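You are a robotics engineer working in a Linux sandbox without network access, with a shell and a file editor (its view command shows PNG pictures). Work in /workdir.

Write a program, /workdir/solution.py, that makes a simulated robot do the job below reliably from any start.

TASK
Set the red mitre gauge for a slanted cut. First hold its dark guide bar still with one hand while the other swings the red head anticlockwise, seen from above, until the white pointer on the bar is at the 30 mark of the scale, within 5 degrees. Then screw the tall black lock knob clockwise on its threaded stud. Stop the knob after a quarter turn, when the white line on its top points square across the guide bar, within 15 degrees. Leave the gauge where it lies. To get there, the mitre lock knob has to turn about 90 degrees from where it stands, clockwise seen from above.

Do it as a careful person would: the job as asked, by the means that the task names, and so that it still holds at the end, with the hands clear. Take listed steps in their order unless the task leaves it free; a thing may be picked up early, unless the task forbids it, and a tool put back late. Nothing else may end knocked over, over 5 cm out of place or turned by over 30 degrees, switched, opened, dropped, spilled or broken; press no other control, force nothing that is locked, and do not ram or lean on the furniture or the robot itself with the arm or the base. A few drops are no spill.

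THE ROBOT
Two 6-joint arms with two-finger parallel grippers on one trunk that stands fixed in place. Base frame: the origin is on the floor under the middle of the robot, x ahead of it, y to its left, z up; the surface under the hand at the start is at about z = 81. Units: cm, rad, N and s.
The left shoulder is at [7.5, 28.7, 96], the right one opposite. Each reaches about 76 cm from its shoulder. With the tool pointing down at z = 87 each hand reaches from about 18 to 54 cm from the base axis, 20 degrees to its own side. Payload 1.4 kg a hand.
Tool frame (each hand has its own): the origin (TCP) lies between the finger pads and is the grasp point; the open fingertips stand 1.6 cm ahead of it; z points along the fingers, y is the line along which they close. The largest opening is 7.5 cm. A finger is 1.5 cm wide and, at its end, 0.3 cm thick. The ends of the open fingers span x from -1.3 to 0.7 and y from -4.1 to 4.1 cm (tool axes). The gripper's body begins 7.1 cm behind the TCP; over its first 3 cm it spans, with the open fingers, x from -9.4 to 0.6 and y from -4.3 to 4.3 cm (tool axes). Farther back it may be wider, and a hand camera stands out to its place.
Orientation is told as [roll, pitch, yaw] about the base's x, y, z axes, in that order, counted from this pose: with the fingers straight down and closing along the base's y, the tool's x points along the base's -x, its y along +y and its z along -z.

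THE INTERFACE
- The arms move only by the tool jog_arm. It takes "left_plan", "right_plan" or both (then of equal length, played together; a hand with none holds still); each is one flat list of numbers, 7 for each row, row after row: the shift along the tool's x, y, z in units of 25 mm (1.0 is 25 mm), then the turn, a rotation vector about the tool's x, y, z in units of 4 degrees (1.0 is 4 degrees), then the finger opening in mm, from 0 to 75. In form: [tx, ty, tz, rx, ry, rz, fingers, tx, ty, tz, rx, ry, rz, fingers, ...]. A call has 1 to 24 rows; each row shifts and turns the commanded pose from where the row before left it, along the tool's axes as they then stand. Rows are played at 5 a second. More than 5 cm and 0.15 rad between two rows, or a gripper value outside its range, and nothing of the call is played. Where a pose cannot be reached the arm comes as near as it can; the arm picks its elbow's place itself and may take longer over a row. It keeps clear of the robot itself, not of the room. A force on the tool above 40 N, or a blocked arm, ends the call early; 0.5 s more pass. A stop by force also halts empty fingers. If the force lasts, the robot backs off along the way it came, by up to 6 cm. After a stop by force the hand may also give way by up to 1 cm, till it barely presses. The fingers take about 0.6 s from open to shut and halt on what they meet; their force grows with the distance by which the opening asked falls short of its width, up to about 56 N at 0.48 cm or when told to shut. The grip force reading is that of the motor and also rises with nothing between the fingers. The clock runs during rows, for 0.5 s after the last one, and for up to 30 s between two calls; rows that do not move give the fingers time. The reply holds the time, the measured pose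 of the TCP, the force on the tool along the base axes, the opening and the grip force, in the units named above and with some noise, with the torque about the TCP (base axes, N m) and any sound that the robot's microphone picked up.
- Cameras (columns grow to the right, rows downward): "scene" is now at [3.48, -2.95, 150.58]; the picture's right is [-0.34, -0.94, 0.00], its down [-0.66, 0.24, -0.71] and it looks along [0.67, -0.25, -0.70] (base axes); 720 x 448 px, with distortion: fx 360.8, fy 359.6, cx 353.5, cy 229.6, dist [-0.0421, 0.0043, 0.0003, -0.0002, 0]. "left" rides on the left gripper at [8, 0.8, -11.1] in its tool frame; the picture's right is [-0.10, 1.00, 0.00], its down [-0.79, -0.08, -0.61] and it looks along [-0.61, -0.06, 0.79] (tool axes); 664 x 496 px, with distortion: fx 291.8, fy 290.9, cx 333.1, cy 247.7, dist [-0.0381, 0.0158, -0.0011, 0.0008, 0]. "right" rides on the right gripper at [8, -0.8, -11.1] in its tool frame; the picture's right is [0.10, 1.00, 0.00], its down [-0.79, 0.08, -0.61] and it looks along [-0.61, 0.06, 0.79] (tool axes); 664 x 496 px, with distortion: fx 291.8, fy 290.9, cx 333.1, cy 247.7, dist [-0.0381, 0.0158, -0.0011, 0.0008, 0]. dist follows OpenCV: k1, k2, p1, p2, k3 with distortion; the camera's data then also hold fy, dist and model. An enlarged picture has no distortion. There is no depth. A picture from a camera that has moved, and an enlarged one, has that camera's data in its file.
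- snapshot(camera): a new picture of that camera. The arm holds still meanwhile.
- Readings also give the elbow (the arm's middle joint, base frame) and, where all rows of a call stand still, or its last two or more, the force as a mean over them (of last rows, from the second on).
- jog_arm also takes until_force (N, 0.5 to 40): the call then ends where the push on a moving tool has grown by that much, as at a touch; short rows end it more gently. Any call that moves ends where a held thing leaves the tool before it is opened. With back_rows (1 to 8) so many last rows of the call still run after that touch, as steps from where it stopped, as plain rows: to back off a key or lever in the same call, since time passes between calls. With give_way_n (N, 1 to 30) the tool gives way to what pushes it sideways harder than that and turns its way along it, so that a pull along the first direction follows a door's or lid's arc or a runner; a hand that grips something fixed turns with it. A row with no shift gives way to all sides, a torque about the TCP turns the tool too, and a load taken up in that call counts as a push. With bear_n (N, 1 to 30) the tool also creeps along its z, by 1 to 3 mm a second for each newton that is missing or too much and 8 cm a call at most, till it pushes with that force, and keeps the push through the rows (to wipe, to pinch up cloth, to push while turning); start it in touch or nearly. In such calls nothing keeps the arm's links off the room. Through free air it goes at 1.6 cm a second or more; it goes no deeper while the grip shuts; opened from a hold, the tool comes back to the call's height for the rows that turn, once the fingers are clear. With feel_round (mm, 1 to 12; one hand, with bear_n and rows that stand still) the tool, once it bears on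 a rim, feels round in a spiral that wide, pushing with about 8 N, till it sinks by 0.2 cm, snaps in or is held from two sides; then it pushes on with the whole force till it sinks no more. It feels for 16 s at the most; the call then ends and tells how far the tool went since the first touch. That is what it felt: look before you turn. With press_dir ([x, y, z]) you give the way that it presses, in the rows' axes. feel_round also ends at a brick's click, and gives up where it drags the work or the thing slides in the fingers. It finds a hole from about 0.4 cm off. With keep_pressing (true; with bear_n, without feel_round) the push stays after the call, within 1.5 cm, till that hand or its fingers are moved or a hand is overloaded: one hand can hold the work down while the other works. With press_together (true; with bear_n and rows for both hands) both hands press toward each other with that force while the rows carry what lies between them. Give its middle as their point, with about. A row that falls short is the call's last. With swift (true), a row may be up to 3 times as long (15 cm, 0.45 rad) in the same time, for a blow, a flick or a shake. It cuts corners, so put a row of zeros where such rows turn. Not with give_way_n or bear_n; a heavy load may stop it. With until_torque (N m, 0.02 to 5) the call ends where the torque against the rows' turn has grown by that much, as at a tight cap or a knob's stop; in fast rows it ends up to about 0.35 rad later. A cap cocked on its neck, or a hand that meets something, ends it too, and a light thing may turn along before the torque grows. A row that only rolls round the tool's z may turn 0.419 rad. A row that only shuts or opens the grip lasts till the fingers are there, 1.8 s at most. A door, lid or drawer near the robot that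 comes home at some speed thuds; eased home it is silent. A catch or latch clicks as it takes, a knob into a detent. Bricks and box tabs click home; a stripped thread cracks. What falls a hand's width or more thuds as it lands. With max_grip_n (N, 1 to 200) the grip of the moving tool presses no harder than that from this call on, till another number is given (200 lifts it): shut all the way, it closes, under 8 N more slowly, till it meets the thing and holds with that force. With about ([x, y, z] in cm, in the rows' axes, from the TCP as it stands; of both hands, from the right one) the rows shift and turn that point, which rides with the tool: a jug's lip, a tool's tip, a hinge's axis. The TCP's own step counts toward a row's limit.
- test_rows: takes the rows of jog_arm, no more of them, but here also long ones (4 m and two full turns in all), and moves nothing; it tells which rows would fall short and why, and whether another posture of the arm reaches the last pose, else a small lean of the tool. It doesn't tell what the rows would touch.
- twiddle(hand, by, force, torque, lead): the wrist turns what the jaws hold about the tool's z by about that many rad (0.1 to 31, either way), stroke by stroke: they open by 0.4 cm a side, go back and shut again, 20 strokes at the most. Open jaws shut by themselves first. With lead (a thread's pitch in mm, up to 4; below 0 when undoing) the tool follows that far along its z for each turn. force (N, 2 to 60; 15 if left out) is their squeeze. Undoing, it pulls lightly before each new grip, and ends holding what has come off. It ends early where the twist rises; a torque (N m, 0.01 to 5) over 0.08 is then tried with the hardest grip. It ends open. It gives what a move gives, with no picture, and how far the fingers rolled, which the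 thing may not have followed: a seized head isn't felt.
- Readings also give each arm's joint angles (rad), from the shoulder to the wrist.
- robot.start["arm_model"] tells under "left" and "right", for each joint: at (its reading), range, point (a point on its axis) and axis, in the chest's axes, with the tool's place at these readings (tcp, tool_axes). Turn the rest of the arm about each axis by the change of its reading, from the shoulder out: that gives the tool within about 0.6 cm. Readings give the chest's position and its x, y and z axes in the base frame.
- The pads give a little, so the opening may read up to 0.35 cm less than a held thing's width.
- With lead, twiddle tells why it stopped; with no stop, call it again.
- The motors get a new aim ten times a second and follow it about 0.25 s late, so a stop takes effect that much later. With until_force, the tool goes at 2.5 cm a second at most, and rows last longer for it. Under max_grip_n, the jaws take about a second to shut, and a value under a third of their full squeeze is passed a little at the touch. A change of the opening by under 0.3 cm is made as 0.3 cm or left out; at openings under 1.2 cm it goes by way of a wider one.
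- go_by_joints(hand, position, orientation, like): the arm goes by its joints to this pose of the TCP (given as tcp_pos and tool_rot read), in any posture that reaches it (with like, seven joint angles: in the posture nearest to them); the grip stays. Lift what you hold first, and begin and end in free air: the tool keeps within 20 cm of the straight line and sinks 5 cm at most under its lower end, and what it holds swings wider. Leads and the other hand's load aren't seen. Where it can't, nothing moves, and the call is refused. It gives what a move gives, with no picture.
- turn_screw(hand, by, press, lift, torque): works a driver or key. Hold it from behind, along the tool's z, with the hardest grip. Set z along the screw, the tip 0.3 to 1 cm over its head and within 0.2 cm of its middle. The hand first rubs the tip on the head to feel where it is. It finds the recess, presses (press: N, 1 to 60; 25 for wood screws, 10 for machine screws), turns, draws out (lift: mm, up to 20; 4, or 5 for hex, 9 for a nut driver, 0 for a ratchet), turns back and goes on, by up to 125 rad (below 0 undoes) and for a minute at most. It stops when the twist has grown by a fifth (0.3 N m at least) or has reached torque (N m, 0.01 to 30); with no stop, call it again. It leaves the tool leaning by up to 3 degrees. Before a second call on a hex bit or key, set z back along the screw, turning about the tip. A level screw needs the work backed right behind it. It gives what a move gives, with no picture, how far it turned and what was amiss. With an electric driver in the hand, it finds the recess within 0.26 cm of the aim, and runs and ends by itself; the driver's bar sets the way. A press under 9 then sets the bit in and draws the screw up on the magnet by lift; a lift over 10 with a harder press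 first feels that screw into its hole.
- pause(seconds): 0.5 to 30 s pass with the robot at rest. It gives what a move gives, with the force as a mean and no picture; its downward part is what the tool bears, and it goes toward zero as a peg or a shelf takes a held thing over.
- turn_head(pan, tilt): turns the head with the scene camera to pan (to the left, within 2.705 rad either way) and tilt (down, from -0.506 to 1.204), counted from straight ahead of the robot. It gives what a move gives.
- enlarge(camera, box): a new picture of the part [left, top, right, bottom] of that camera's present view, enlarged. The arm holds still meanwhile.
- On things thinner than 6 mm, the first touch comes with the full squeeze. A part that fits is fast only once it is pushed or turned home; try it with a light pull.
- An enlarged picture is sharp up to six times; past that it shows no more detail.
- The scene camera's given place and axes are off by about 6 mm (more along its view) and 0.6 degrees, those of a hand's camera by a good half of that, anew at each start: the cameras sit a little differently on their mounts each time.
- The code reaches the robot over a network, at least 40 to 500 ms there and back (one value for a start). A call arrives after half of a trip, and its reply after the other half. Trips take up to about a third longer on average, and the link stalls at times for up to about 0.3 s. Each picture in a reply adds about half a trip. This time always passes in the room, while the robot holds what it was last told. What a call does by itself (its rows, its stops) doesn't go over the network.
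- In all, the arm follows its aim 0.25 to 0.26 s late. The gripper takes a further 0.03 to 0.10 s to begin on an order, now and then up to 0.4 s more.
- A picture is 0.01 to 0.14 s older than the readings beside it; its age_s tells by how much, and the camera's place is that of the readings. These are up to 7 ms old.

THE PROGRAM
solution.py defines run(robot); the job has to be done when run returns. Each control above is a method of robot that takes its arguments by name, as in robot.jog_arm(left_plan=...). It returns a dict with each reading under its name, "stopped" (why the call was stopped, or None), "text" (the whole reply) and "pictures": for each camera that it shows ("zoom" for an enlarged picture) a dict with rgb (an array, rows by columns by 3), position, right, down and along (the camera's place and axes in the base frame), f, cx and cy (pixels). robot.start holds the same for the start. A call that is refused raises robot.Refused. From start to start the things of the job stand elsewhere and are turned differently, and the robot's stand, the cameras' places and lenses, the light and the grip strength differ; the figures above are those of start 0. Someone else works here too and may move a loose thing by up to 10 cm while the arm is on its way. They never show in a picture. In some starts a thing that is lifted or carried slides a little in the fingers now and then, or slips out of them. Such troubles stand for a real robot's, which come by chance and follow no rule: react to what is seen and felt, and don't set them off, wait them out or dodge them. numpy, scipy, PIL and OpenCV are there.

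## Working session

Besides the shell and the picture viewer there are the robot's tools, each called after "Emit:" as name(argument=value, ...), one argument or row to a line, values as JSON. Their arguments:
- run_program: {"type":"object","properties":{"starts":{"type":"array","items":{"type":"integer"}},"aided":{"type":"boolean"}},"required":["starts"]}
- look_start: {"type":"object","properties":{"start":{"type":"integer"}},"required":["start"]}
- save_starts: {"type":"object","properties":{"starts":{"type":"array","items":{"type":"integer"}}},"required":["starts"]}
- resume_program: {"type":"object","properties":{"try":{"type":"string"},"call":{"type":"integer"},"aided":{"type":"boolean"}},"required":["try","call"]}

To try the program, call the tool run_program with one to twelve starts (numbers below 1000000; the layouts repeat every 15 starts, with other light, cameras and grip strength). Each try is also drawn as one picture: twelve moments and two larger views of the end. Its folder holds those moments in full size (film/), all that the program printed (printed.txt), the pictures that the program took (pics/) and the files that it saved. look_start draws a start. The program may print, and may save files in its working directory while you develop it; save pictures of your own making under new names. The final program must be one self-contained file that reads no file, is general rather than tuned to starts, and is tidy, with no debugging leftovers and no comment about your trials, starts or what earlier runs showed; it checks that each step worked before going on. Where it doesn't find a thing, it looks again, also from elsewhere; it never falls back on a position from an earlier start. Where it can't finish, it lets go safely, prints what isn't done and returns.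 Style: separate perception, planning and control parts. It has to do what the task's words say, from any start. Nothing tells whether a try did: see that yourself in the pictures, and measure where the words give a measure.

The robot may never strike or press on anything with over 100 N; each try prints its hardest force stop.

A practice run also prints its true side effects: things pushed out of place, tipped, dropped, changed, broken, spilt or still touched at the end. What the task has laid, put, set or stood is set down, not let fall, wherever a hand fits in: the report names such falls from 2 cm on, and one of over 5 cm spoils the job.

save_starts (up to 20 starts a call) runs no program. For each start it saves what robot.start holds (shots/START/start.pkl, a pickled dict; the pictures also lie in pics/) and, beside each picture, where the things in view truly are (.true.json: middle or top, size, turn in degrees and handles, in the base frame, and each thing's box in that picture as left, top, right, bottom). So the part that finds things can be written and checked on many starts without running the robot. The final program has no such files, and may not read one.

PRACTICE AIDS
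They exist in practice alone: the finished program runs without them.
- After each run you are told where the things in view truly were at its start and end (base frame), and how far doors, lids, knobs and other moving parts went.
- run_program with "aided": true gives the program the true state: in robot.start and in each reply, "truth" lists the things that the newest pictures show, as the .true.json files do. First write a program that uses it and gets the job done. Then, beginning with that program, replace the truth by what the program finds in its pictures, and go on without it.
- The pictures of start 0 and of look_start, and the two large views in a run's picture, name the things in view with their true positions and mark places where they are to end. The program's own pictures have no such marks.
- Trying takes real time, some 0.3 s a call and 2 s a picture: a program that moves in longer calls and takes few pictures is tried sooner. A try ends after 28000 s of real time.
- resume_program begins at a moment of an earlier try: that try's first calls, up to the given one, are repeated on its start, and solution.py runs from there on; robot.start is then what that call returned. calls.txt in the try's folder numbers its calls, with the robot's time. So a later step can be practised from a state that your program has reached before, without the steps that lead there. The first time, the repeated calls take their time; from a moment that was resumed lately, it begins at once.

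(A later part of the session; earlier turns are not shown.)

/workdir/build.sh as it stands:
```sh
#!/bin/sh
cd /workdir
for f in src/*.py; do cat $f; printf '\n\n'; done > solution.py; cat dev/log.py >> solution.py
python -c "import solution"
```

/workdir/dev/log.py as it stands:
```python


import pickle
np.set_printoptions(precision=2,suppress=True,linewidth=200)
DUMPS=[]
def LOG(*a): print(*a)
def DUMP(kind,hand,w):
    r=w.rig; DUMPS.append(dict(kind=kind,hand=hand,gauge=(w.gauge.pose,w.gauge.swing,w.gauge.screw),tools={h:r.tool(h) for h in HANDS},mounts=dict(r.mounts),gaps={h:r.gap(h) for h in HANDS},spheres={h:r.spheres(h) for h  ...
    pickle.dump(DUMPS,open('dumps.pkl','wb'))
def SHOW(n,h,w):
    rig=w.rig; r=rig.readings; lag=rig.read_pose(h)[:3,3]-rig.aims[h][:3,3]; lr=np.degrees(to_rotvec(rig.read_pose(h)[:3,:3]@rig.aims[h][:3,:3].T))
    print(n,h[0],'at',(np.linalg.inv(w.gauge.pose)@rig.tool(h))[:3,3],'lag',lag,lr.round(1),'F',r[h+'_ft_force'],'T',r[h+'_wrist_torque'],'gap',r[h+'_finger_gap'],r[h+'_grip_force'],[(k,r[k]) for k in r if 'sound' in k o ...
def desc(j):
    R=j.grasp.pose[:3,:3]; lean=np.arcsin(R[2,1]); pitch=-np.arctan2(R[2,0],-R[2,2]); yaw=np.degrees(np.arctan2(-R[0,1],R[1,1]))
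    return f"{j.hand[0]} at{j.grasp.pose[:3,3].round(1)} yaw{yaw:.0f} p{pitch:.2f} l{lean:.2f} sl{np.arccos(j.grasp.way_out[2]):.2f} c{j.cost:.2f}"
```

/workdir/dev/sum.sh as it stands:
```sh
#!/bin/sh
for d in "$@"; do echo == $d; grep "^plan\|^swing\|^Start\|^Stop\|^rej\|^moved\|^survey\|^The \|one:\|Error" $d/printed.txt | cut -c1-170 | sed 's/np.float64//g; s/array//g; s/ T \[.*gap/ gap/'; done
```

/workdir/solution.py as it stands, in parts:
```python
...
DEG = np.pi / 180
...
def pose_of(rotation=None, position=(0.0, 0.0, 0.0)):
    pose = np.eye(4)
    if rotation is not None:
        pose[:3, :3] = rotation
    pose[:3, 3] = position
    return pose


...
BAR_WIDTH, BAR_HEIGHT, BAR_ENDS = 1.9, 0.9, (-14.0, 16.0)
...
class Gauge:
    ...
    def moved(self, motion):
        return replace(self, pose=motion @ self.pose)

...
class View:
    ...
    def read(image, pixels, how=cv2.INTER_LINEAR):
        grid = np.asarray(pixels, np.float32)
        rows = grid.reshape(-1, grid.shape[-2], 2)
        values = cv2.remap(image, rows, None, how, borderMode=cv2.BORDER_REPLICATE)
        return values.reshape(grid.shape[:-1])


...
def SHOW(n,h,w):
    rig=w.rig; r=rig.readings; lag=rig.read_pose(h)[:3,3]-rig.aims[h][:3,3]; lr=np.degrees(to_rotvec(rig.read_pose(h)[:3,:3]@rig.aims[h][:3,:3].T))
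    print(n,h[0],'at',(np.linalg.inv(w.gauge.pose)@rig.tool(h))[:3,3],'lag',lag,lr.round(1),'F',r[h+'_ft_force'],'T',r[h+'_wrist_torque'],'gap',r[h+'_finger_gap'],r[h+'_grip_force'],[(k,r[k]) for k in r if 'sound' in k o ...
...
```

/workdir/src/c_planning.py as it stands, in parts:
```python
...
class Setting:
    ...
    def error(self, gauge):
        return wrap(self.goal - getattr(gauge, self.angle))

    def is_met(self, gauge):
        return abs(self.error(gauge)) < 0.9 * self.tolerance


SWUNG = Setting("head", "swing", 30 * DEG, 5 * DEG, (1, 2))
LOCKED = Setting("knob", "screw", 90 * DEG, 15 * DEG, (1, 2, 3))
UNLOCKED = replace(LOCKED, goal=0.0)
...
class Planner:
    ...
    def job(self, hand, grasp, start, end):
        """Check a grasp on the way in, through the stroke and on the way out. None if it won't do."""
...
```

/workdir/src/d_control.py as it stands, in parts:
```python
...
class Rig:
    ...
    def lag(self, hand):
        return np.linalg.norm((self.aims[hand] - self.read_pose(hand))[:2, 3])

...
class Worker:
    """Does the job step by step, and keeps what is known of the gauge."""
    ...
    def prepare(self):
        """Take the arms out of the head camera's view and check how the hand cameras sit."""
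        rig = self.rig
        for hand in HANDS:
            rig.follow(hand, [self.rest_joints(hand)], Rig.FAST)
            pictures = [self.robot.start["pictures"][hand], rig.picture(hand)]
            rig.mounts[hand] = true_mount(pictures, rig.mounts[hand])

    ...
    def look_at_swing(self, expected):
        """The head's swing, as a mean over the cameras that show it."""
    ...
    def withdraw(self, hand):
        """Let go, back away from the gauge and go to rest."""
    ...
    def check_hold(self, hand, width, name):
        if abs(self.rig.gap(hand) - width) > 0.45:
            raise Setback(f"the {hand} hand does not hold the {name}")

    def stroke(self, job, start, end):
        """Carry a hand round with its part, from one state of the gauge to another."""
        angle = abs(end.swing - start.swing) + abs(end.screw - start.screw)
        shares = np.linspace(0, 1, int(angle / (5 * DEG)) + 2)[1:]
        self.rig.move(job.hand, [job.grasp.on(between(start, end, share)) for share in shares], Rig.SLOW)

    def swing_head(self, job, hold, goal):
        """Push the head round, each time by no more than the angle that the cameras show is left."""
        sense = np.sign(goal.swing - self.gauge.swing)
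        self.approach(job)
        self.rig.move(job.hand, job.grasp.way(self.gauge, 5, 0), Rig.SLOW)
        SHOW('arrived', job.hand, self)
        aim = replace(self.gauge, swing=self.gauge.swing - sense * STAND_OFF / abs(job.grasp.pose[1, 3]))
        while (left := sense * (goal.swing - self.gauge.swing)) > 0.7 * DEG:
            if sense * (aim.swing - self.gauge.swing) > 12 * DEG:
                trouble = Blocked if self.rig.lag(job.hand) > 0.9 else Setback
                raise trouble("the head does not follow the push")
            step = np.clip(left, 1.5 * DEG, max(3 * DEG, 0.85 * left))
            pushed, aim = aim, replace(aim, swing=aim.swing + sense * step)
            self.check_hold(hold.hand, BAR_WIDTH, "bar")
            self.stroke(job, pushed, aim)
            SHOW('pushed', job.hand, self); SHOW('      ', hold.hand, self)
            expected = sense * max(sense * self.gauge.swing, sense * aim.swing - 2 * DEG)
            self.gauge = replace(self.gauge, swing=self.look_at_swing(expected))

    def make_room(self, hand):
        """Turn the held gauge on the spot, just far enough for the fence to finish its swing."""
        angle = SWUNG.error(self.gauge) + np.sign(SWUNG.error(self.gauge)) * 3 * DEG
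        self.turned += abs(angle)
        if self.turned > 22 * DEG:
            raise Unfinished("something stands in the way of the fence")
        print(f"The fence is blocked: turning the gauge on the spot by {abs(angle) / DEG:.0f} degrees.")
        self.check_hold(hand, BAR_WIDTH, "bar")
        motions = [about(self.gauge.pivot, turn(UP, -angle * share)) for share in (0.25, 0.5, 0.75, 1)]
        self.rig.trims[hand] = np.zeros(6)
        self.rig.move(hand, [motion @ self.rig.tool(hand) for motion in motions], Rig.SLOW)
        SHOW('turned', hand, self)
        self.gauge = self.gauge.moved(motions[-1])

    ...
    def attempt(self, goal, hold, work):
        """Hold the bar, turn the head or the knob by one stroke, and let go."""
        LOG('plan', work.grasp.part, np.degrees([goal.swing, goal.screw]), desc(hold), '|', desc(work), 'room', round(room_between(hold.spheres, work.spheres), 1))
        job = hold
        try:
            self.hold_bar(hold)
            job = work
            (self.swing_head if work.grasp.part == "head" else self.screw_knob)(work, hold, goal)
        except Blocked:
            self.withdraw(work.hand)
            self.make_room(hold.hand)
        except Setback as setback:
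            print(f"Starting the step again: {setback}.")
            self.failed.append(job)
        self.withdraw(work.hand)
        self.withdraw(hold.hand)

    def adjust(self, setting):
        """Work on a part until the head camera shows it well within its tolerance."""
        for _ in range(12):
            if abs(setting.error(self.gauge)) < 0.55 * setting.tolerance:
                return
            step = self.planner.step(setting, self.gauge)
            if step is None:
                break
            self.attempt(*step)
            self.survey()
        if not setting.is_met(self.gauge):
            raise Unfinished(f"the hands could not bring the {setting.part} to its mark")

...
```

Emit:
run_program(
  starts=[21,20,1,9],
)

```text
start 21: the program ran to its end; ended at 284 s after 164 calls; force stops 0; side effects: none; picture: runs/012_start21/film.png
truly, at the start (base frame, cm): mitre gauge middle [40.4, 13.6, 81.4], turned -88.0 degrees; mitre head middle [40.4, 16.2, 83.4], turned to 0.0 degrees (shut 0.0, open 45.0); mitre lock knob middle [40.3, 20.1, 87.0], turned to 0.0 degrees (shut 0.0, open 120.0); right fence knob middle [36.7, 16.6, 84.8], turned to 120.0 degrees (shut 0.0, open 120.0); left fence knob middle [43.9, 16.8, 84.8], turned to 120.0 degrees (shut 0.0, open 120.0); mitre fence middle [40.5, 12.9, 84.4], slid to 0.0 (shut 0.0, open 5.0); pencil middle [35.0, 50.0, 81.4], turned -90.0 degrees; sharpener crank middle [55.9, -30.0, 89.7], turned to 0.0 degrees (shut 0.0, open 360.0)
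truly, at the end (base frame, cm): mitre gauge middle [40.2, 13.9, 81.4], turned -97.0 degrees; mitre head middle [39.7, 16.3, 83.4], turned to 29.0 degrees (shut 0.0, open 45.0); mitre lock knob middle [40.9, 20.4, 87.0], turned to 92.1 degrees (shut 0.0, open 120.0); pencil middle [35.0, 50.0, 81.4], turned -90.0 degrees; short pine board middle [45.0, -60.0, 81.9], turned -88.0 degrees; right fence knob middle [36.1, 15.5, 84.8], turned to 120.0 degrees (shut 0.0, open 120.0); left fence knob middle [42.8, 18.2, 84.8], turned to 120.0 degrees (shut 0.0, open 120.0); sharpener crank middle [55.9, -30.0, 89.7], turned to 0.0 degrees (shut 0.0, open 360.0); mitre fence middle [40.9, 13.3, 84.4], slid to -0.0 (shut 0.0, open 5.0); shavings drawer middle [62.0, -29.5, 82.8], slid to 0.0 (shut 0.0, open 4.0)
truly, parts that move: mitre head turns from 0 (shut) to 45 (open) degrees: 0 at the start, -0.2 to 29.3 on the way, 29 at the end; mitre lock knob turns from 0 (shut) to 120 (open) degrees: 0 at the start, 0 to 92.1 on the way, 92.1 at the end; right fence knob turns from 0 (shut) to 120 (open) degrees: 120 at the start, 120 to 120 on the way, 120 at the end; left fence knob turns from 0 (shut) to 120 (open) degrees: 120 at the start, 120 to 120 on the way, 120 at the end; mitre fence slides from 0 (shut) to 50 (open) mm: 0 at the start, 0 to 0 on the way, -0 at the end; sharpener crank turns from 0 (shut) to 360 (open) degrees: 0 at the start, 0 to 0 on the way, 0 at the end; shavings drawer slides from 0 (shut) to 40 (open) mm: 0 at the start, 0 to 0 on the way, 0 at the end
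e gauge on the spot by 4 degrees.
turned r at [14.69 -0.63  1.85] lag [0.34 0.   0.01] [ 0.5 -0.3  1.6] F [5.0, 1.5, 0.1] T [0.09, 0.05, 0.21] gap 1.85 58.9 []
survey (array([39.38, 14.83, 80.39]), array([-96.92,  29.43]), 526, 155, np.float64(0.91)) -0.1763677116032937
plan knob [29.43 90.  ] r at[14.6 -0.   1.6] yaw180 p0.45 l0.00 sl0.00 c0.20 | l at[ 0.  -0.1  8.3] yaw112 p0.15 l0.00 sl0.00 c0.06 room 5.5
moved? (array([ 0.01,  0.01, -0.02]), np.float64(-0.0), 499, np.float64(0.89))
look right [ 0.16 -0.01 -0.21] [-0.01  0.11 -0.23] 413 0.86 [0.08 0.08 0.08]
look right [-0.13  0.07 -0.03] [-0.12  0.04  0.28] 301 0.9 [0.05 0.06 0.09]
look right [0.06 0.06 0.16] [-0.02 -0.27  0.02] 267 0.88 [0.05 0.05 0.1 ]
arrived r at [14.66 -0.11  3.99] lag [-0.18 -0.02  0.26] [-0.1 -0.2  0.2] F [-2.7, -1.0, 0.3] T [-0.02, 0.03, -0.02] gap 4.54 0.0 []
down 0.4 height 0.80 r at [14.42  0.09  2.45] lag [0.07 0.21 0.61] [ 0.2 -0.5  0.3] F [-0.5, -0.3, 2.0] T [-0.04, 0.07, -0.03] gap 4.54 0.0 []
down 0.8 height 0.42 r at [14.42  0.09  2.06] lag [0.08 0.21 0.63] [ 0.2 -0.5  0.2] F [-0.7, 0.1, 1.3] T [-0.03, 0.03, -0.02] gap 4.54 0.1 []
down 1.2 height 0.17 r at [14.43  0.11  1.81] lag [0.1  0.2  0.78] [ 0.3 -0.6  0.3] F [0.0, 0.4, 3.3] T [-0.02, 0.0, 0.0] gap 4.54 0.0 []
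down 1.6 height 0.16 r at [14.42  0.1   1.8 ] lag [0.09 0.22 1.17] [ 0.3 -0.6  0.3] F [0.2, 0.1, 4.4] T [-0.01, -0.04, -0.02] gap 4.54 0.0 []
shut r at [14.38  0.07  1.82] lag [0.06 0.25 0.89] [ 0.2 -0.5  0.2] F [-0.5, -1.1, 3.8] T [-0.11, 0.11, 0.13] gap 1.85 59.1 []
look left [-0.12 -0.15  0.06] [-0.13 -0.42  0.12] 387 0.86 [0.08 0.14 0.08]
look left [-0.07 -0.13  0.07] [-0.28 -0.03 -0.47] 349 0.85 [0.09 0.15 0.09]
look left [ 0.03 -0.02  0.01] [ 0.14 -0.    0.08] 340 0.83 [0.07 0.1  0.07]
arrived l at [-5.36 -0.07  8.33] lag [ 0.06 -0.23  0.52] [-0.5 -0.8 -0.2] F [0.0, 0.0, 2.4] T [0.0, 0.02, -0.02] gap 5.38 0.1 []
shut l at [-5.36 -0.16  8.05] lag [-0.03 -0.22  0.23] [-0.4 -0.3 -0.2] F [1.5, -0.6, 1.3] T [0.05, 0.22, 0.04] gap 2.58 30.0 []
screwed l at [-5.5   0.02  8.09] lag [ 0.07 -0.25  0.26] [-0.2 -0.1  1.6] F [2.6, -1.9, 3.5] T [0.17, -0.12, 0.18] gap 2.58 30.1 []
        r at [14.32  0.08  1.82] lag [0.08 0.31 0.88] [ 0.5 -0.6  0.2] F [-0.9, 0.4, 4.2] T [0.03, -0.11, 0.09] gap 1.85 58.9 []
survey (array([39.46, 14.9 , 80.45]), array([-96.48,  29.09]), 515, 156, np.float64(0.89)) 92.40307333385009
Done: the head is at 29.1 degrees; its mark is 30.
Done: the knob is at 92.4 degrees; its mark is 90.

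start 20: the program ran to its end; ended at 228 s after 125 calls; force stops 0; side effects: none; picture: runs/012_start20/film.png
truly, at the start (base frame, cm): mitre gauge middle [58.4, -6.2, 81.4], turned -127.0 degrees; mitre head middle [59.9, -4.2, 83.4], turned to 0.0 degrees (shut 0.0, open 45.0); mitre lock knob middle [62.3, -1.0, 87.0], turned to 0.0 degrees (shut 0.0, open 120.0); mitre fence middle [58.0, -6.8, 84.4], slid to 0.0 (shut 0.0, open 5.0); right fence knob middle [57.4, -1.5, 84.8], turned to 120.0 degrees (shut 0.0, open 120.0); sharpener crank middle [50.9, -40.0, 89.7], turned to 0.0 degrees (shut 0.0, open 360.0); left fence knob middle [63.2, -5.9, 84.8], turned to 120.0 degrees (shut 0.0, open 120.0); pencil middle [30.0, 40.0, 81.4], turned -90.0 degrees; shavings drawer middle [57.0, -39.5, 82.8], slid to 0.0 (shut 0.0, open 4.0)
truly, at the end (base frame, cm): mitre gauge middle [58.3, -6.1, 81.4], turned -126.0 degrees; mitre head middle [59.1, -3.8, 83.4], turned to 29.2 degrees (shut 0.0, open 45.0); mitre lock knob middle [62.2, -0.9, 87.0], turned to 90.9 degrees (shut 0.0, open 120.0); pencil middle [30.0, 40.0, 81.4], turned -90.0 degrees; sharpener crank middle [50.9, -40.0, 89.7], turned to 0.0 degrees (shut 0.0, open 360.0); shavings drawer middle [57.0, -39.5, 82.8], slid to 0.0 (shut 0.0, open 4.0); short pine board middle [40.0, -70.0, 81.9], turned -88.0 degrees; blue tape hook middle [51.4, 64.9, 82.8], slid to -0.0 (shut 0.0, open 4.0); blue tape lock middle [54.9, 64.0, 82.8], slid to 0.0 (shut 0.0, open 0.7); blue tape measure middle [54.5, 67.7, 83.0], turned -80.0 degrees; small white panel middle [63.5, 34.0, 83.4], turned -92.0 degrees; large white panel middle [63.0, 35.0, 81.8], turned -89.0 degrees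; steel rod middle [64.0, -53.2, 81.5], turned -5.0 degrees
truly, parts that move: mitre head turns from 0 (shut) to 45 (open) degrees: 0 at the start, -0.1 to 30 on the way, 29.2 at the end; mitre lock knob turns from 0 (shut) to 120 (open) degrees: 0 at the start, 0 to 90.9 on the way, 90.9 at the end; mitre fence slides from 0 (shut) to 50 (open) mm: 0 at the start, 0 to 0 on the way, -0 at the end; right fence knob turns from 0 (shut) to 120 (open) degrees: 120 at the start, 120 to 120 on the way, 120 at the end; sharpener crank turns from 0 (shut) to 360 (open) degrees: 0 at the start, 0 to 0 on the way, 0 at the end; left fence knob turns from 0 (shut) to 120 (open) degrees: 120 at the start, 120 to 120 on the way, 120 at the end; shavings drawer slides from 0 (shut) to 40 (open) mm: 0 at the start, 0 to 0 on the way, 0 at the end; blue tape lock slides from 0 (shut) to 7 (open) mm: 0 at the start, 0 to 0 on the way, 0 at the end
19, 0.06, -0.09] gap 2.72 28.2 []
screwed l at [-5.68 -0.57  8.15] lag [ 0.01 -0.3   0.5 ] [-1.8  0.7  1.7] F [-9.6, 2.5, -0.6] T [-0.28, 0.33, 0.23] gap 2.66 28.1 []
        r at [14.57 -0.03  1.85] lag [0.29 0.16 1.03] [-0.  -1.1  0.8] F [-0.9, 0.1, 4.0] T [-0.1, -0.16, 0.07] gap 1.86 58.7 []
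survey (array([58.6 , -5.26, 80.85]), array([-126.79,   29.33]), 527, 158, np.float64(0.92)) 45.59126091081906
plan knob [29.33 90.  ] r at[14.6 -0.   1.6] yaw180 p0.45 l0.00 sl0.00 c0.20 | l at[ 0.6 -0.2  8.3] yaw158 p0.90 l0.10 sl0.90 c2.12 room 5.8
moved? (array([-0.02,  0.01,  0.02]), np.float64(-0.0), 469, np.float64(0.93))
look right [ 0.18 -0.1  -0.02] [ 0.05  0.21 -0.35] 449 0.91 [0.07 0.08 0.08]
look right [-0.13  0.17 -0.05] [-0.06  0.02  0.25] 302 0.88 [0.04 0.06 0.08]
look right [ 0.03 -0.05  0.11] [-0.18 -0.14 -0.02] 266 0.87 [0.04 0.05 0.1 ]
arrived r at [14.74 -0.12  4.09] lag [0.03 0.12 0.49] [-0.4 -0.6 -0.3] F [1.1, -0.4, 1.7] T [-0.03, 0.07, -0.04] gap 4.54 0.1 []
down 0.4 height 0.82 r at [14.66 -0.12  2.46] lag [0.1  0.19 0.76] [-0.3 -0.7 -0.2] F [0.6, 0.6, 1.2] T [-0.05, 0.04, -0.01] gap 4.54 0.0 []
down 0.8 height 0.26 r at [14.73 -0.1   1.91] lag [0.09 0.12 0.6 ] [-0.3 -0.4 -0.2] F [-4.6, -0.5, 1.1] T [-0.08, 0.07, -0.07] gap 4.54 0.0 []
down 1.2 height 0.20 r at [14.72 -0.07  1.85] lag [0.11 0.11 0.94] [-0.2 -0.5 -0.2] F [-0.3, 0.8, 2.8] T [-0.05, 0.0, -0.05] gap 4.54 0.1 []
shut r at [14.67  0.03  1.87] lag [0.22 0.09 0.67] [-0.2 -0.8 -0.2] F [2.1, 1.4, 2.3] T [-0.18, 0.18, -0.09] gap 1.86 57.8 []
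look left [ 0.09 -0.03 -0.07] [-0.12 -0.15  0.38] 382 0.84 [0.12 0.16 0.08]
look left [ 0.01  0.16 -0.02] [ 0.23  0.24 -0.03] 265 0.8 [0.1  0.09 0.05]
look left [-0.15 -0.22  0.12] [ 0.04 -0.05 -0.48] 240 0.78 [0.1  0.08 0.04]
arrived l at [-5.24 -0.5   8.36] lag [-0.11 -0.15  0.69] [-0.4 -0.7  0. ] F [-7.6, 4.0, -1.3] T [0.04, -0.05, 0.02] gap 5.42 0.0 []
shut l at [-5.11 -0.49  8.34] lag [-0.18 -0.26  0.67] [-0.5 -0.4  0. ] F [-7.4, 5.1, 0.2] T [-0.21, -0.04, -0.03] gap 2.7 28.6 []
screwed l at [-5.58 -0.45  8.22] lag [-0.12 -0.37  0.51] [-1.8  0.9  1.6] F [-7.7, 1.7, 0.5] T [-0.26, 0.29, 0.18] gap 2.66 28.9 []
        r at [14.68  0.01  1.87] lag [0.2  0.09 0.67] [ 0.1 -0.8  0.4] F [-2.0, 0.0, 2.0] T [-0.16, -0.1, 0.1] gap 1.86 58.2 []
survey (array([58.58, -5.24, 80.83]), array([-126.47,   29.23]), 520, 158, np.float64(0.92)) 91.15116016517933
Done: the head is at 29.2 degrees; its mark is 30.
Done: the knob is at 91.2 degrees; its mark is 90.

start 1: the program ran to its end; ended at 154 s after 88 calls; force stops 0; side effects: none; picture: runs/012_start1/film.png
truly, at the start (base frame, cm): mitre gauge middle [41.1, 2.7, 81.4], turned 134.0 degrees; mitre head middle [42.9, 0.9, 83.4], turned to 0.0 degrees (shut 0.0, open 45.0); mitre lock knob middle [45.6, -2.0, 87.0], turned to 0.0 degrees (shut 0.0, open 120.0); mitre fence middle [40.6, 3.2, 84.4], slid to 0.0 (shut 0.0, open 5.0); left fence knob middle [40.7, -2.1, 84.8], turned to 120.0 degrees (shut 0.0, open 120.0); right fence knob middle [45.9, 3.0, 84.8], turned to 120.0 degrees (shut 0.0, open 120.0); sharpener crank middle [50.9, -30.0, 89.7], turned to 0.0 degrees (shut 0.0, open 360.0); shavings drawer middle [57.0, -29.5, 82.8], slid to 0.0 (shut 0.0, open 4.0); pencil middle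 [30.0, 50.0, 81.4], turned -90.0 degrees
truly, at the end (base frame, cm): mitre gauge middle [41.0, 2.6, 81.4], turned 134.0 degrees; mitre head middle [43.2, 1.4, 83.4], turned to 29.7 degrees (shut 0.0, open 45.0); mitre lock knob middle [45.5, -2.1, 87.0], turned to 91.7 degrees (shut 0.0, open 120.0); pencil middle [30.0, 50.0, 81.4], turned -90.0 degrees; sharpener crank middle [50.9, -30.0, 89.7], turned to 0.0 degrees (shut 0.0, open 360.0); short pine board middle [40.0, -60.0, 81.9], turned -88.0 degrees; shavings drawer middle [57.0, -29.5, 82.8], slid to 0.0 (shut 0.0, open 4.0); small white panel middle [63.5, 44.0, 83.4], turned -92.0 degrees; large white panel middle [63.0, 45.0, 81.8], turned -89.0 degrees; steel rod middle [64.0, -43.2, 81.5], turned -5.0 degrees; steel flat bar middle [64.0, -49.0, 81.3], turned 2.0 degrees; sanding block middle [62.0, -63.0, 82.5], turned -70.0 degrees
truly, parts that move: mitre head turns from 0 (shut) to 45 (open) degrees: 0 at the start, -0.1 to 29.8 on the way, 29.7 at the end; mitre lock knob turns from 0 (shut) to 120 (open) degrees: 0 at the start, 0 to 91.7 on the way, 91.7 at the end; mitre fence slides from 0 (shut) to 50 (open) mm: 0 at the start, 0 to 0 on the way, 0 at the end; left fence knob turns from 0 (shut) to 120 (open) degrees: 120 at the start, 120 to 120 on the way, 120 at the end; right fence knob turns from 0 (shut) to 120 (open) degrees: 120 at the start, 120 to 120 on the way, 120 at the end; sharpener crank turns from 0 (shut) to 360 (open) degrees: 0 at the start, 0 to 0 on the way, 0 at the end; shavings drawer slides from 0 (shut) to 40 (open) mm: 0 at the start, 0 to 0 on the way, 0 at the end; blue tape hook slides from 0 (shut) to 40 (open) mm: -0 at the start, -0 to -0 on the way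, -0 at the end
rray([29.36,  0.6 ]), 156, np.float64(0.8)), (array([30.3 ,  0.91]), 148, np.float64(0.74)), (array([30.39,  1.3 ]), 76, np.float64(0.75))]
survey (array([42.12,  2.33, 81.42]), array([134.16,  29.78]), 471, 127, np.float64(0.83)) -0.27252814746119924
plan knob [29.78 90.  ] l at[14.6 -0.   1.6] yaw180 p0.45 l0.00 sl0.00 c0.20 | r at[-0.3  0.2  8.5] yaw-22 p0.45 l-0.10 sl0.10 c0.75 room 6.3
moved? (array([ 0.01, -0.01, -0.01]), np.float64(-0.1), 348, np.float64(0.75))
look left [ 0.09 -0.09 -0.  ] [-0.26  0.43  0.28] 409 0.87 [0.09 0.07 0.08]
look left [-0.03 -0.01 -0.03] [-0.01 -0.05 -0.06] 298 0.88 [0.07 0.05 0.09]
look left [ 0.11  0.04 -0.01] [ 0.05 -0.   -0.02] 242 0.84 [0.06 0.06 0.1 ]
arrived l at [14.7   0.08  4.12] lag [ 0.03 -0.12  0.33] [-0.3 -0.1  0.2] F [0.4, 0.0, 2.8] T [0.05, 0.07, 0.02] gap 4.56 0.0 []
down 0.4 height 0.67 l at [14.75  0.01  2.31] lag [ 0.07 -0.05  0.41] [-0.2 -0.1  0.1] F [-0.1, -0.2, 2.5] T [0.07, 0.05, 0.02] gap 4.56 0.0 []
down 0.8 height 0.27 l at [14.84  0.06  1.91] lag [-0.02 -0.02  0.41] [-0.2 -0.1  0.1] F [0.2, -0.2, 2.2] T [0.01, 0.02, 0.04] gap 4.56 0.1 []
down 1.2 height 0.15 l at [14.79  0.08  1.79] lag [ 0.   -0.07  0.69] [-0.3 -0.2  0.1] F [-0.2, -1.2, 4.8] T [0.0, 0.19, -0.01] gap 4.55 0.1 []
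down 1.6 height 0.13 l at [14.79  0.06  1.77] lag [ 0.01 -0.06  1.07] [-0.3 -0.2  0.1] F [-0.8, 1.4, 10.5] T [-0.1, 0.25, -0.04] gap 4.55 0.1 []
shut l at [14.68  0.2   1.79] lag [-0.01 -0.24  0.79] [-0.9 -0.3  0.1] F [-1.3, 0.7, 6.6] T [0.13, 0.18, 0.02] gap 1.86 50.7 []
look right [ 0.29  0.17 -0.07] [ 0.36  1.54 -0.2 ] 308 0.81 [0.13 0.07 0.06]
look right [ 0.12 -0.07 -0.12] [-0.05  0.34 -0.28] 311 0.82 [0.11 0.06 0.06]
look right [ 0.13 -0.13  0.22] [-0.24 -0.21  0.26] 296 0.79 [0.1  0.05 0.04]
arrived r at [-5.76  0.24  8.33] lag [-0.13 -0.16  0.23] [-0.1 -0.2  0.1] F [-3.9, -3.4, -0.9] T [0.03, 0.0, -0.03] gap 5.45 0.0 []
shut r at [-5.76  0.23  8.28] lag [-0.12 -0.15  0.18] [-0.  -0.1 -0. ] F [-2.1, -0.9, 0.3] T [-0.13, 0.24, 0.07] gap 2.74 30.0 []
screwed r at [-5.45  0.42  8.34] lag [-0.03 -0.41  0.22] [0.8 0.7 0.3] F [-2.4, -7.3, 0.1] T [0.52, 0.22, 0.23] gap 2.67 26.6 []
        l at [14.67  0.19  1.79] lag [ 0.   -0.24  0.79] [-0.9 -0.3  0.1] F [-1.6, 1.7, 5.8] T [-0.08, 0.11, -0.02] gap 1.86 50.9 []
survey (array([42.01,  2.17, 81.42]), array([133.99,  29.62]), 474, 131, np.float64(0.83)) 91.81261877833741
Done: the head is at 29.6 degrees; its mark is 30.
Done: the knob is at 91.8 degrees; its mark is 90.

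start 9: the program ran to its end; ended at 179 s after 86 calls; force stops 0; side effects: none; picture: runs/012_start9/film.png
truly, at the start (base frame, cm): mitre gauge middle [41.3, -2.2, 81.4], turned 149.0 degrees; mitre head middle [43.6, -3.5, 83.4], turned to 0.0 degrees (shut 0.0, open 45.0); mitre lock knob middle [46.9, -5.5, 87.0], turned to 0.0 degrees (shut 0.0, open 120.0); mitre fence middle [40.7, -1.8, 84.4], slid to 0.0 (shut 0.0, open 5.0); left fence knob middle [42.2, -6.9, 84.8], turned to 120.0 degrees (shut 0.0, open 120.0); right fence knob middle [45.9, -0.7, 84.8], turned to 120.0 degrees (shut 0.0, open 120.0); sharpener crank middle [55.9, -35.0, 89.7], turned to 0.0 degrees (shut 0.0, open 360.0); shavings drawer middle [62.0, -34.5, 82.8], slid to 0.0 (shut 0.0, open 4.0)
truly, at the end (base frame, cm): mitre gauge middle [41.3, -2.4, 81.4], turned 149.0 degrees; mitre head middle [43.7, -2.9, 83.4], turned to 29.9 degrees (shut 0.0, open 45.0); mitre lock knob middle [46.9, -5.7, 87.0], turned to 89.5 degrees (shut 0.0, open 120.0); pencil middle [35.0, 45.0, 81.4], turned -90.0 degrees; sharpener crank middle [55.9, -35.0, 89.7], turned to 0.0 degrees (shut 0.0, open 360.0); short pine board middle [45.0, -65.0, 81.9], turned -88.0 degrees; shavings drawer middle [62.0, -34.5, 82.8], slid to 0.0 (shut 0.0, open 4.0); left fence knob middle [44.2, -6.6, 84.8], turned to 120.0 degrees (shut 0.0, open 120.0); blue tape hook middle [56.4, 69.9, 82.8], slid to -0.0 (shut 0.0, open 4.0)
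truly, parts that move: mitre head turns from 0 (shut) to 45 (open) degrees: 0 at the start, -0.1 to 29.9 on the way, 29.9 at the end; mitre lock knob turns from 0 (shut) to 120 (open) degrees: 0 at the start, 0 to 89.5 on the way, 89.5 at the end; mitre fence slides from 0 (shut) to 50 (open) mm: 0 at the start, 0 to 0 on the way, -0 at the end; left fence knob turns from 0 (shut) to 120 (open) degrees: 120 at the start, 120 to 120 on the way, 120 at the end; right fence knob turns from 0 (shut) to 120 (open) degrees: 120 at the start, 120 to 120 on the way, 120 at the end; sharpener crank turns from 0 (shut) to 360 (open) degrees: 0 at the start, 0 to 0 on the way, 0 at the end; shavings drawer slides from 0 (shut) to 40 (open) mm: 0 at the start, 0 to 0 on the way, 0 at the end; blue tape hook slides from 0 (shut) to 40 (open) mm: -0 at the start, -0 to -0 on the way, -0 at the end
0 32.3 []
       l at [14.64 -0.04  1.73] lag [ 0.27 -0.11  0.79] [-0.4 -0.9  0.3] F [-5.1, 0.9, 6.1] T [-0.01, -0.14, 0.17] gap 1.86 50.6 []
swing 33.0 [(array([30.15,  0.58]), 130, np.float64(0.92)), (array([28.93,  0.96]), 161, np.float64(0.72)), (array([30.1 ,  0.27]), 186, np.float64(0.97))]
survey (array([43.9 , -3.36, 80.22]), array([149.75,  30.03]), 465, 120, np.float64(0.85)) 0.13788204521559136
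plan knob [30.03 90.  ] l at[14.8 -0.   1.6] yaw180 p0.60 l0.00 sl0.00 c0.36 | r at[-0.2  0.2  8.7] yaw-22 p0.30 l-0.20 sl0.20 c1.34 room 6.9
moved? (array([ 0.1 , -0.02, -0.15]), np.float64(-0.1), 234, np.float64(0.85))
look left [ 0.19 -0.12  0.05] [-0.53  0.18  0.17] 387 0.83 [0.09 0.09 0.11]
look left [-0.14  0.06  0.08] [0.08 0.15 0.16] 272 0.8 [0.07 0.05 0.1 ]
look left [0.01 0.01 0.03] [-0.08  0.02  0.18] 219 0.81 [0.07 0.05 0.1 ]
arrived l at [14.7   0.03  4.12] lag [ 0.06 -0.11  0.41] [-0.6  0.2  0. ] F [-0.3, 1.6, 1.6] T [0.0, 0.06, -0.02] gap 4.65 0.0 []
down 0.4 height 0.65 l at [14.67  0.01  2.25] lag [ 0.12 -0.13  0.42] [-0.6  0.2  0.2] F [0.5, -0.4, 1.8] T [0.04, 0.04, -0.01] gap 4.65 0.1 []
down 0.8 height 0.25 l at [14.73  0.    1.85] lag [ 0.08 -0.1   0.42] [-0.6  0.2  0.2] F [0.8, -0.4, 1.7] T [-0.01, 0.02, 0.01] gap 4.65 0.1 []
down 1.2 height 0.23 l at [14.69 -0.02  1.83] lag [ 0.12 -0.1   0.8 ] [-0.6  0.1  0.2] F [-2.7, 1.3, 7.6] T [-0.03, -0.01, 0.11] gap 4.65 0.1 []
shut l at [14.71  0.    1.84] lag [ 0.1  -0.11  0.51] [-0.6  0.   0.1] F [-0.1, 0.5, 3.3] T [0.03, 0.18, 0.0] gap 1.86 50.6 []
look right [-0.14 -0.28  0.29] [-0.77 -0.37  0.24] 297 0.8 [0.16 0.08 0.05]
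look right [ 0.03 -0.    0.01] [-0.11  0.09  0.07] 294 0.8 [0.14 0.07 0.05]
look right [ 0.08  0.   -0.02] [0.02 0.1  0.06] 296 0.77 [0.1  0.06 0.04]
arrived r at [-5.68  0.3   8.8 ] lag [ 0.21 -0.27  0.6 ] [ 0.1 -0.8 -0.2] F [-5.5, -3.0, 0.6] T [-0.08, -0.03, 0.01] gap 5.36 0.0 []
shut r at [-5.61  0.3   8.55] lag [ 0.15 -0.23  0.35] [ 0.1 -0.5 -0.4] F [0.6, 0.4, 2.2] T [-0.22, 0.3, 0.05] gap 2.94 29.7 []
screwed r at [-5.36  0.63  8.69] lag [ 0.07 -0.66  0.52] [0.6 0.5 0.6] F [-3.6, -6.7, 0.1] T [0.38, 0.35, 0.27] gap 2.85 30.0 []
        l at [14.69 -0.02  1.85] lag [ 0.13 -0.1   0.52] [-0.5 -0.2 -0.1] F [-1.4, 0.8, 4.3] T [-0.25, 0.13, -0.02] gap 1.86 51.5 []
survey (array([43.85, -3.52, 80.2 ]), array([149.14,  30.06]), 464, 120, np.float64(0.84)) 89.02509265166346
Done: the head is at 30.1 degrees; its mark is 30.
Done: the knob is at 89.0 degrees; its mark is 90.
```

```bash
cd /workdir && dev/sum.sh runs/012_start21 runs/012_start20 runs/012_start1 runs/012_start9; grep "pushed\|^turned" runs/012_start21/printed.txt | cut -c1-110
```

```text
== runs/012_start21
survey (([39.68, 14.65, 80.25]), ([-88.28,  -0.13]), 450, 174, (0.89)) 1.4512980654349301
plan head [30.    1.45] r at[14.8 -0.   1.6] yaw180 p0.60 l0.00 sl0.00 c0.36 | l at[-1.7 -8.2  4.9] yaw60 p0.45 l-0.20 sl0.00 c0.45 room 4.9
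moved? (([ 0.03,  0.02, -0.06]), (0.1), 445, (0.88))
swing 13.7 [(([12.55,  0.48]), 112, (0.89)), (([12.15,  0.43]), 203, (0.72)), (([13.19,  0.62]), 193, (0.86))]
swing 28.6 [(([23.29,  0.51]), 106, (0.86)), (([22.78,  0.54]), 202, (0.79)), (([23.94,  0.63]), 188, (0.86))]
swing 34.3 [(([23.28,  0.53]), 94, (0.85)), (([22.9 ,  0.58]), 201, (0.79)), (([23.95,  0.65]), 188, (0.86))]
The fence is blocked: turning the gauge on the spot by 10 degrees.
survey (([39.31, 14.87, 80.46]), ([-94.92,  22.55]), 514, 158, (0.89)) -0.04540987434013715
plan head [30.   -0.05] r at[14.6 -0.   1.6] yaw180 p0.45 l0.00 sl0.00 c0.20 | l at[-1.7 -7.9  4.9] yaw140 p-0.15 l-0.40 sl0.00 c0.37 room 6.3
moved? (([ 0.02,  0.02, -0.04]), (0.0), 475, (0.88))
swing 22.6 [(([22.22,  0.44]), 280, (0.91)), (([22.38,  0.63]), 224, (0.94)), (([22.52,  1.15]), 144, (0.9))]
swing 23.3 [(([23.28,  0.54]), 248, (0.92)), (([23.26,  0.63]), 256, (0.98)), (([23.46,  1.16]), 150, (0.94))]
swing 29.0 [(([28.64,  0.58]), 210, (0.91)), (([28.5,  0.6]), 250, (0.97)), (([28.72,  1.17]), 140, (0.92))]
swing 30.5 [(([29.11,  0.61]), 210, (0.93)), (([28.97,  0.6 ]), 251, (0.94)), (([29.06,  1.16]), 144, (0.95))]
swing 32.0 [(([29.18,  0.63]), 205, (0.92)), (([28.97,  0.6 ]), 258, (0.94)), (([29.19,  1.18]), 143, (0.94))]
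swing 33.5 [(([29.21,  0.64]), 202, (0.91)), (([28.92,  0.6 ]), 264, (0.92)), (([29.35,  1.25]), 143, (0.94))]
swing 35.0 [(([29.21,  0.63]), 205, (0.92)), (([28.97,  0.6 ]), 283, (0.91)), (([29.4 ,  1.21]), 144, (0.95))]
swing 36.5 [(([29.27,  0.62]), 198, (0.92)), (([29.01,  0.53]), 295, (0.91)), (([29.29,  1.21]), 142, (0.94))]
swing 38.0 [(([29.26,  0.61]), 200, (0.92)), (([28.93,  0.52]), 304, (0.92)), (([29.26,  1.17]), 143, (0.95))]
swing 39.5 [(([29.34,  0.63]), 198, (0.93)), (([29.06,  0.53]), 304, (0.91)), (([29.56,  1.22]), 142, (0.94))]
The fence is blocked: turning the gauge on the spot by 4 degrees.
survey (([39.38, 14.83, 80.39]), ([-96.92,  29.43]), 526, 155, (0.91)) -0.1763677116032937
plan knob [29.43 90.  ] r at[14.6 -0.   1.6] yaw180 p0.45 l0.00 sl0.00 c0.20 | l at[ 0.  -0.1  8.3] yaw112 p0.15 l0.00 sl0.00 c0.06 room 5.5
moved? (([ 0.01,  0.01, -0.02]), (-0.0), 499, (0.89))
survey (([39.46, 14.9 , 80.45]), ([-96.48,  29.09]), 515, 156, (0.89)) 92.40307333385009
Done: the head is at 29.1 degrees; its mark is 30.
Done: the knob is at 92.4 degrees; its mark is 90.
== runs/012_start20
survey (([59.12, -5.37, 80.29]), ([-126.93,   -0.21]), 529, 159, (0.89)) -0.18968874549968448
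plan head [30.   -0.19] r at[14.8 -0.   1.6] yaw180 p0.60 l0.00 sl0.00 c0.36 | l at[-1.6 -8.   4.9] yaw100 p0.45 l-0.40 sl0.59 c0.98 room 5.4
moved? (([-0.01,  0.  ,  0.02]), (0.0), 446, (0.91))
swing 13.5 [(([11.46,  0.42]), 209, (0.97)), (([10.79,  0.63]), 182, (0.89)), (([11.11,  0.92]), 184, (0.82))]
swing 29.4 [(([27.5 ,  0.43]), 261, (0.93)), (([27.  ,  0.77]), 143, (0.91)), (([28.06,  0.73]), 187, (0.87))]
swing 31.9 [(([29.79,  0.43]), 261, (0.98)), (([29.53,  0.75]), 141, (0.91)), (([30.54,  0.74]), 185, (0.88))]
survey (([58.67, -5.34, 80.82]), ([-127.35,   29.46]), 528, 158, (0.92)) 0.29794318149512505
plan knob [29.46 45.15] r at[14.6 -0.   1.6] yaw180 p0.45 l0.00 sl0.00 c0.20 | l at[ 0.3 -0.6  8.3] yaw112 p0.90 l0.10 sl0.90 c2.03 room 5.8
moved? (([-0.03,  0.01,  0.04]), (-0.0), 463, (0.92))
survey (([58.6 , -5.26, 80.85]), ([-126.79,   29.33]), 527, 158, (0.92)) 45.59126091081906
plan knob [29.33 90.  ] r at[14.6 -0.   1.6] yaw180 p0.45 l0.00 sl0.00 c0.20 | l at[ 0.6 -0.2  8.3] yaw158 p0.90 l0.10 sl0.90 c2.12 room 5.8
moved? (([-0.02,  0.01,  0.02]), (-0.0), 469, (0.93))
survey (([58.58, -5.24, 80.83]), ([-126.47,   29.23]), 520, 158, (0.92)) 91.15116016517933
Done: the head is at 29.2 degrees; its mark is 30.
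Done: the knob is at 91.2 degrees; its mark is 90.
== runs/012_start1
survey (([42.09,  2.31, 81.47]), ([134.07,   0.03]), 498, 164, (0.87)) -0.1862364099524292
plan head [30.   -0.19] l at[14.8 -0.   1.6] yaw180 p0.60 l0.00 sl0.00 c0.36 | r at[-1.6 -7.9  4.8] yaw-100 p0.60 l0.20 sl0.63 c1.88 room 4.8
moved? (([-0.03, -0.01,  0.06]), (-0.1), 340, (0.77))
swing 13.4 [(([6.95, 0.36]), 268, (0.88)), (([4.54, 1.16]), 143, (0.63)), (([6.41, 0.57]), 125, (0.86))]
swing 33.2 [(([26.16,  0.57]), 183, (0.85)), (([26.49,  0.98]), 154, (0.74)), (([27.07,  1.35]), 77, (0.75))]
swing 36.4 [(([29.36,  0.6 ]), 156, (0.8)), (([30.3 ,  0.91]), 148, (0.74)), (([30.39,  1.3 ]), 76, (0.75))]
survey (([42.12,  2.33, 81.42]), ([134.16,  29.78]), 471, 127, (0.83)) -0.27252814746119924
plan knob [29.78 90.  ] l at[14.6 -0.   1.6] yaw180 p0.45 l0.00 sl0.00 c0.20 | r at[-0.3  0.2  8.5] yaw-22 p0.45 l-0.10 sl0.10 c0.75 room 6.3
moved? (([ 0.01, -0.01, -0.01]), (-0.1), 348, (0.75))
survey (([42.01,  2.17, 81.42]), ([133.99,  29.62]), 474, 131, (0.83)) 91.81261877833741
Done: the head is at 29.6 degrees; its mark is 30.
Done: the knob is at 91.8 degrees; its mark is 90.
== runs/012_start9
survey (([43.96, -3.33, 80.07]), ([149.59,   0.1 ]), 472, 125, (0.83)) 0.8887920712475484
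plan head [30.    0.89] l at[14.8 -0.   1.5] yaw180 p0.75 l0.00 sl0.00 c0.79 | r at[-1.6 -7.9  4.9] yaw-120 p0.45 l0.20 sl0.49 c1.34 room 5.1
moved? (([ 0.06, -0.02, -0.08]), (-0.1), 368, (0.9))
swing 13.3 [(([9.12, 0.45]), 213, (0.86)), (([9.25, 1.27]), 183, (0.75)), (([9.59, 0.58]), 181, (0.89))]
swing 30.9 [(([28.11,  0.61]), 130, (0.92)), (([26.79,  1.  ]), 164, (0.73)), (([27.97,  0.25]), 184, (0.94))]
swing 33.0 [(([30.15,  0.58]), 130, (0.92)), (([28.93,  0.96]), 161, (0.72)), (([30.1 ,  0.27]), 186, (0.97))]
survey (([43.9 , -3.36, 80.22]), ([149.75,  30.03]), 465, 120, (0.85)) 0.13788204521559136
plan knob [30.03 90.  ] l at[14.8 -0.   1.6] yaw180 p0.60 l0.00 sl0.00 c0.36 | r at[-0.2  0.2  8.7] yaw-22 p0.30 l-0.20 sl0.20 c1.34 room 6.9
moved? (([ 0.1 , -0.02, -0.15]), (-0.1), 234, (0.85))
survey (([43.85, -3.52, 80.2 ]), ([149.14,  30.06]), 464, 120, (0.84)) 89.02509265166346
Done: the head is at 30.1 degrees; its mark is 30.
Done: the knob is at 89.0 degrees; its mark is 90.
pushed l at [ 0.34 -8.53  4.82] lag [-0.15  0.23 -0.07] [ 0.1  0.7 -0.2] F [1.5, -0.4, 0.3] T [0.05, 0.11, -0.
pushed l at [ 2.08 -8.38  4.75] lag [-0.44  0.6  -0.16] [ 0.8  0.6 -0.2] F [-4.5, 6.1, -0.3] T [-0.06, -0.06, 
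pushed l at [ 2.31 -8.39  4.72] lag [-0.76  1.13 -0.22] [1.9 1.1 0.1] F [-3.5, 5.5, 1.8] T [-0.11, -0.08, -0.0
turned r at [14.21 -2.04  1.85] lag [ 0.25  0.23 -0.02] [ 0.5 -0.3  1.9] F [4.0, 1.2, -0.5] T [0.06, -0.13, 0.
pushed l at [ 0.84 -8.09  4.98] lag [-0.01  0.07  0.12] [ 0.1  0.1 -0.2] F [1.8, 0.3, -0.1] T [0.03, 0.0, -0.1
pushed l at [ 1.74 -8.01  4.78] lag [-0.07  0.09 -0.09] [ 0.2  0.4 -0.3] F [1.3, 0.8, -0.7] T [-0.02, 0.03, -0
pushed l at [ 2.52 -7.84  4.8 ] lag [-0.13  0.1  -0.07] [ 0.1  0.6 -0.4] F [3.0, 1.1, -0.5] T [0.01, 0.02, -0.
pushed l at [ 2.6  -7.79  4.76] lag [-0.13  0.22 -0.12] [ 0.5  0.7 -0.2] F [4.4, -0.9, 0.3] T [0.08, 0.05, -0.
pushed l at [ 2.63 -7.77  4.66] lag [-0.16  0.39 -0.22] [ 0.9  0.7 -0.1] F [3.6, 1.6, 0.6] T [0.01, 0.02, -0.0
pushed l at [ 2.66 -7.75  4.6 ] lag [-0.2   0.56 -0.3 ] [1.3 1.  0.1] F [2.2, 1.5, 0.4] T [0.04, 0.03, -0.08] 
pushed l at [ 2.75 -7.87  4.43] lag [-0.39  0.68 -0.47] [1.4 1.1 0.4] F [3.3, 1.7, 0.9] T [0.07, 0.05, -0.09] 
pushed l at [ 2.81 -7.9   4.32] lag [-0.49  0.81 -0.59] [1.9 1.3 0.5] F [2.2, 2.4, -0.1] T [0.03, 0.04, -0.08]
pushed l at [ 2.84 -7.91  4.22] lag [-0.58  0.98 -0.7 ] [2.2 1.3 0.3] F [-2.4, 3.1, 0.7] T [0.06, -0.01, -0.06
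pushed l at [ 2.87 -7.87  4.19] lag [-0.62  1.15 -0.73] [2.4 1.4 0.3] F [-2.9, 3.2, 0.8] T [0.06, -0.01, 0.05]
turned r at [14.69 -0.63  1.85] lag [0.34 0.   0.01] [ 0.5 -0.3  1.6] F [5.0, 1.5, 0.1] T [0.09, 0.05, 0.21] g
```

```bash
cd /workdir && python3 - <<'E'
p='src/d_control.py'; s=open(p).read()
old=s[s.index('        while (left := sense'):s.index('    def make_room(')]
s=s.replace(old,'''        while (left := sense * (goal.swing - self.gauge.swing)) > 0.7 * DEG:
            step = np.clip(left, 1.5 * DEG, max(3 * DEG, 0.85 * left))
            pushed, aim = aim, replace(aim, swing=aim.swing + sense * step)
            self.check_hold(hold.hand, BAR_WIDTH, "bar")
            self.stroke(job, pushed, aim)
            SHOW('pushed', job.hand, self); SHOW('      ', hold.hand, self)
            before = self.gauge.swing
            expected = sense * max(sense * before, sense * aim.swing - 2 * DEG)
            self.gauge = replace(self.gauge, swing=self.look_at_swing(expected))
            gained, trailing = sense * (self.gauge.swing - before), sense * (aim.swing - self.gauge.swing)
            if gained < 0.3 * step and trailing > 12 * DEG:
                trouble = Blocked if self.rig.lag(job.hand) > 0.9 else Setback
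                raise trouble("the head does not follow the push")

''')
s=s.replace('''            self.withdraw(work.hand)
            self.make_room(hold.hand)
''','''            self.withdraw(work.hand)
            if not SWUNG.is_met(self.gauge, 0.55):
                self.make_room(hold.hand)
''')
s=s.replace("if abs(setting.error(self.gauge)) < 0.55 * setting.tolerance:","if setting.is_met(self.gauge, 0.55):")
open(p,'w').write(s)
p='src/c_planning.py'; s=open(p).read()
s=s.replace('''    def is_met(self, gauge):
        return abs(self.error(gauge)) < 0.9 * self.tolerance''','''    def is_met(self, gauge, share=0.9):
        return abs(self.error(gauge)) < share * self.tolerance''')
open(p,'w').write(s)
E
cat > dev/force1.py <<'E'

# forced test: the gauge seems moved after the first survey; head overshoots and is corrected; unlock path; fence pushes
_survey=Worker.survey; _grasps=grasps_on; STATE=dict(n=0,fence=False)
def survey(self):
    _survey(self); STATE['n']+=1
    if STATE['n']==1: self.gauge=self.gauge.moved(pose_of(None,[2.0,-2.0,0]))
    if STATE['n']==2: self.gauge=self.gauge.moved(pose_of(None,[-3.0,5.0,0]))
Worker.survey=survey
def grasps_on(part,sense=1):
    g=_grasps(part,sense)
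    return [x for x in g if x.cost>=7] if part=='head' and STATE['fence'] else g
def work(self):
    self.prepare(); self.survey()
    STATE['fence']=True
    self.adjust(replace(SWUNG,goal=38*DEG))
    STATE['fence']=False
    self.adjust(LOCKED)
    for setting in (UNLOCKED, SWUNG, LOCKED): self.adjust(setting)
Worker.work=work
E
./build.sh; cat dev/force1.py >> solution.py
```

```text
(no output)
```

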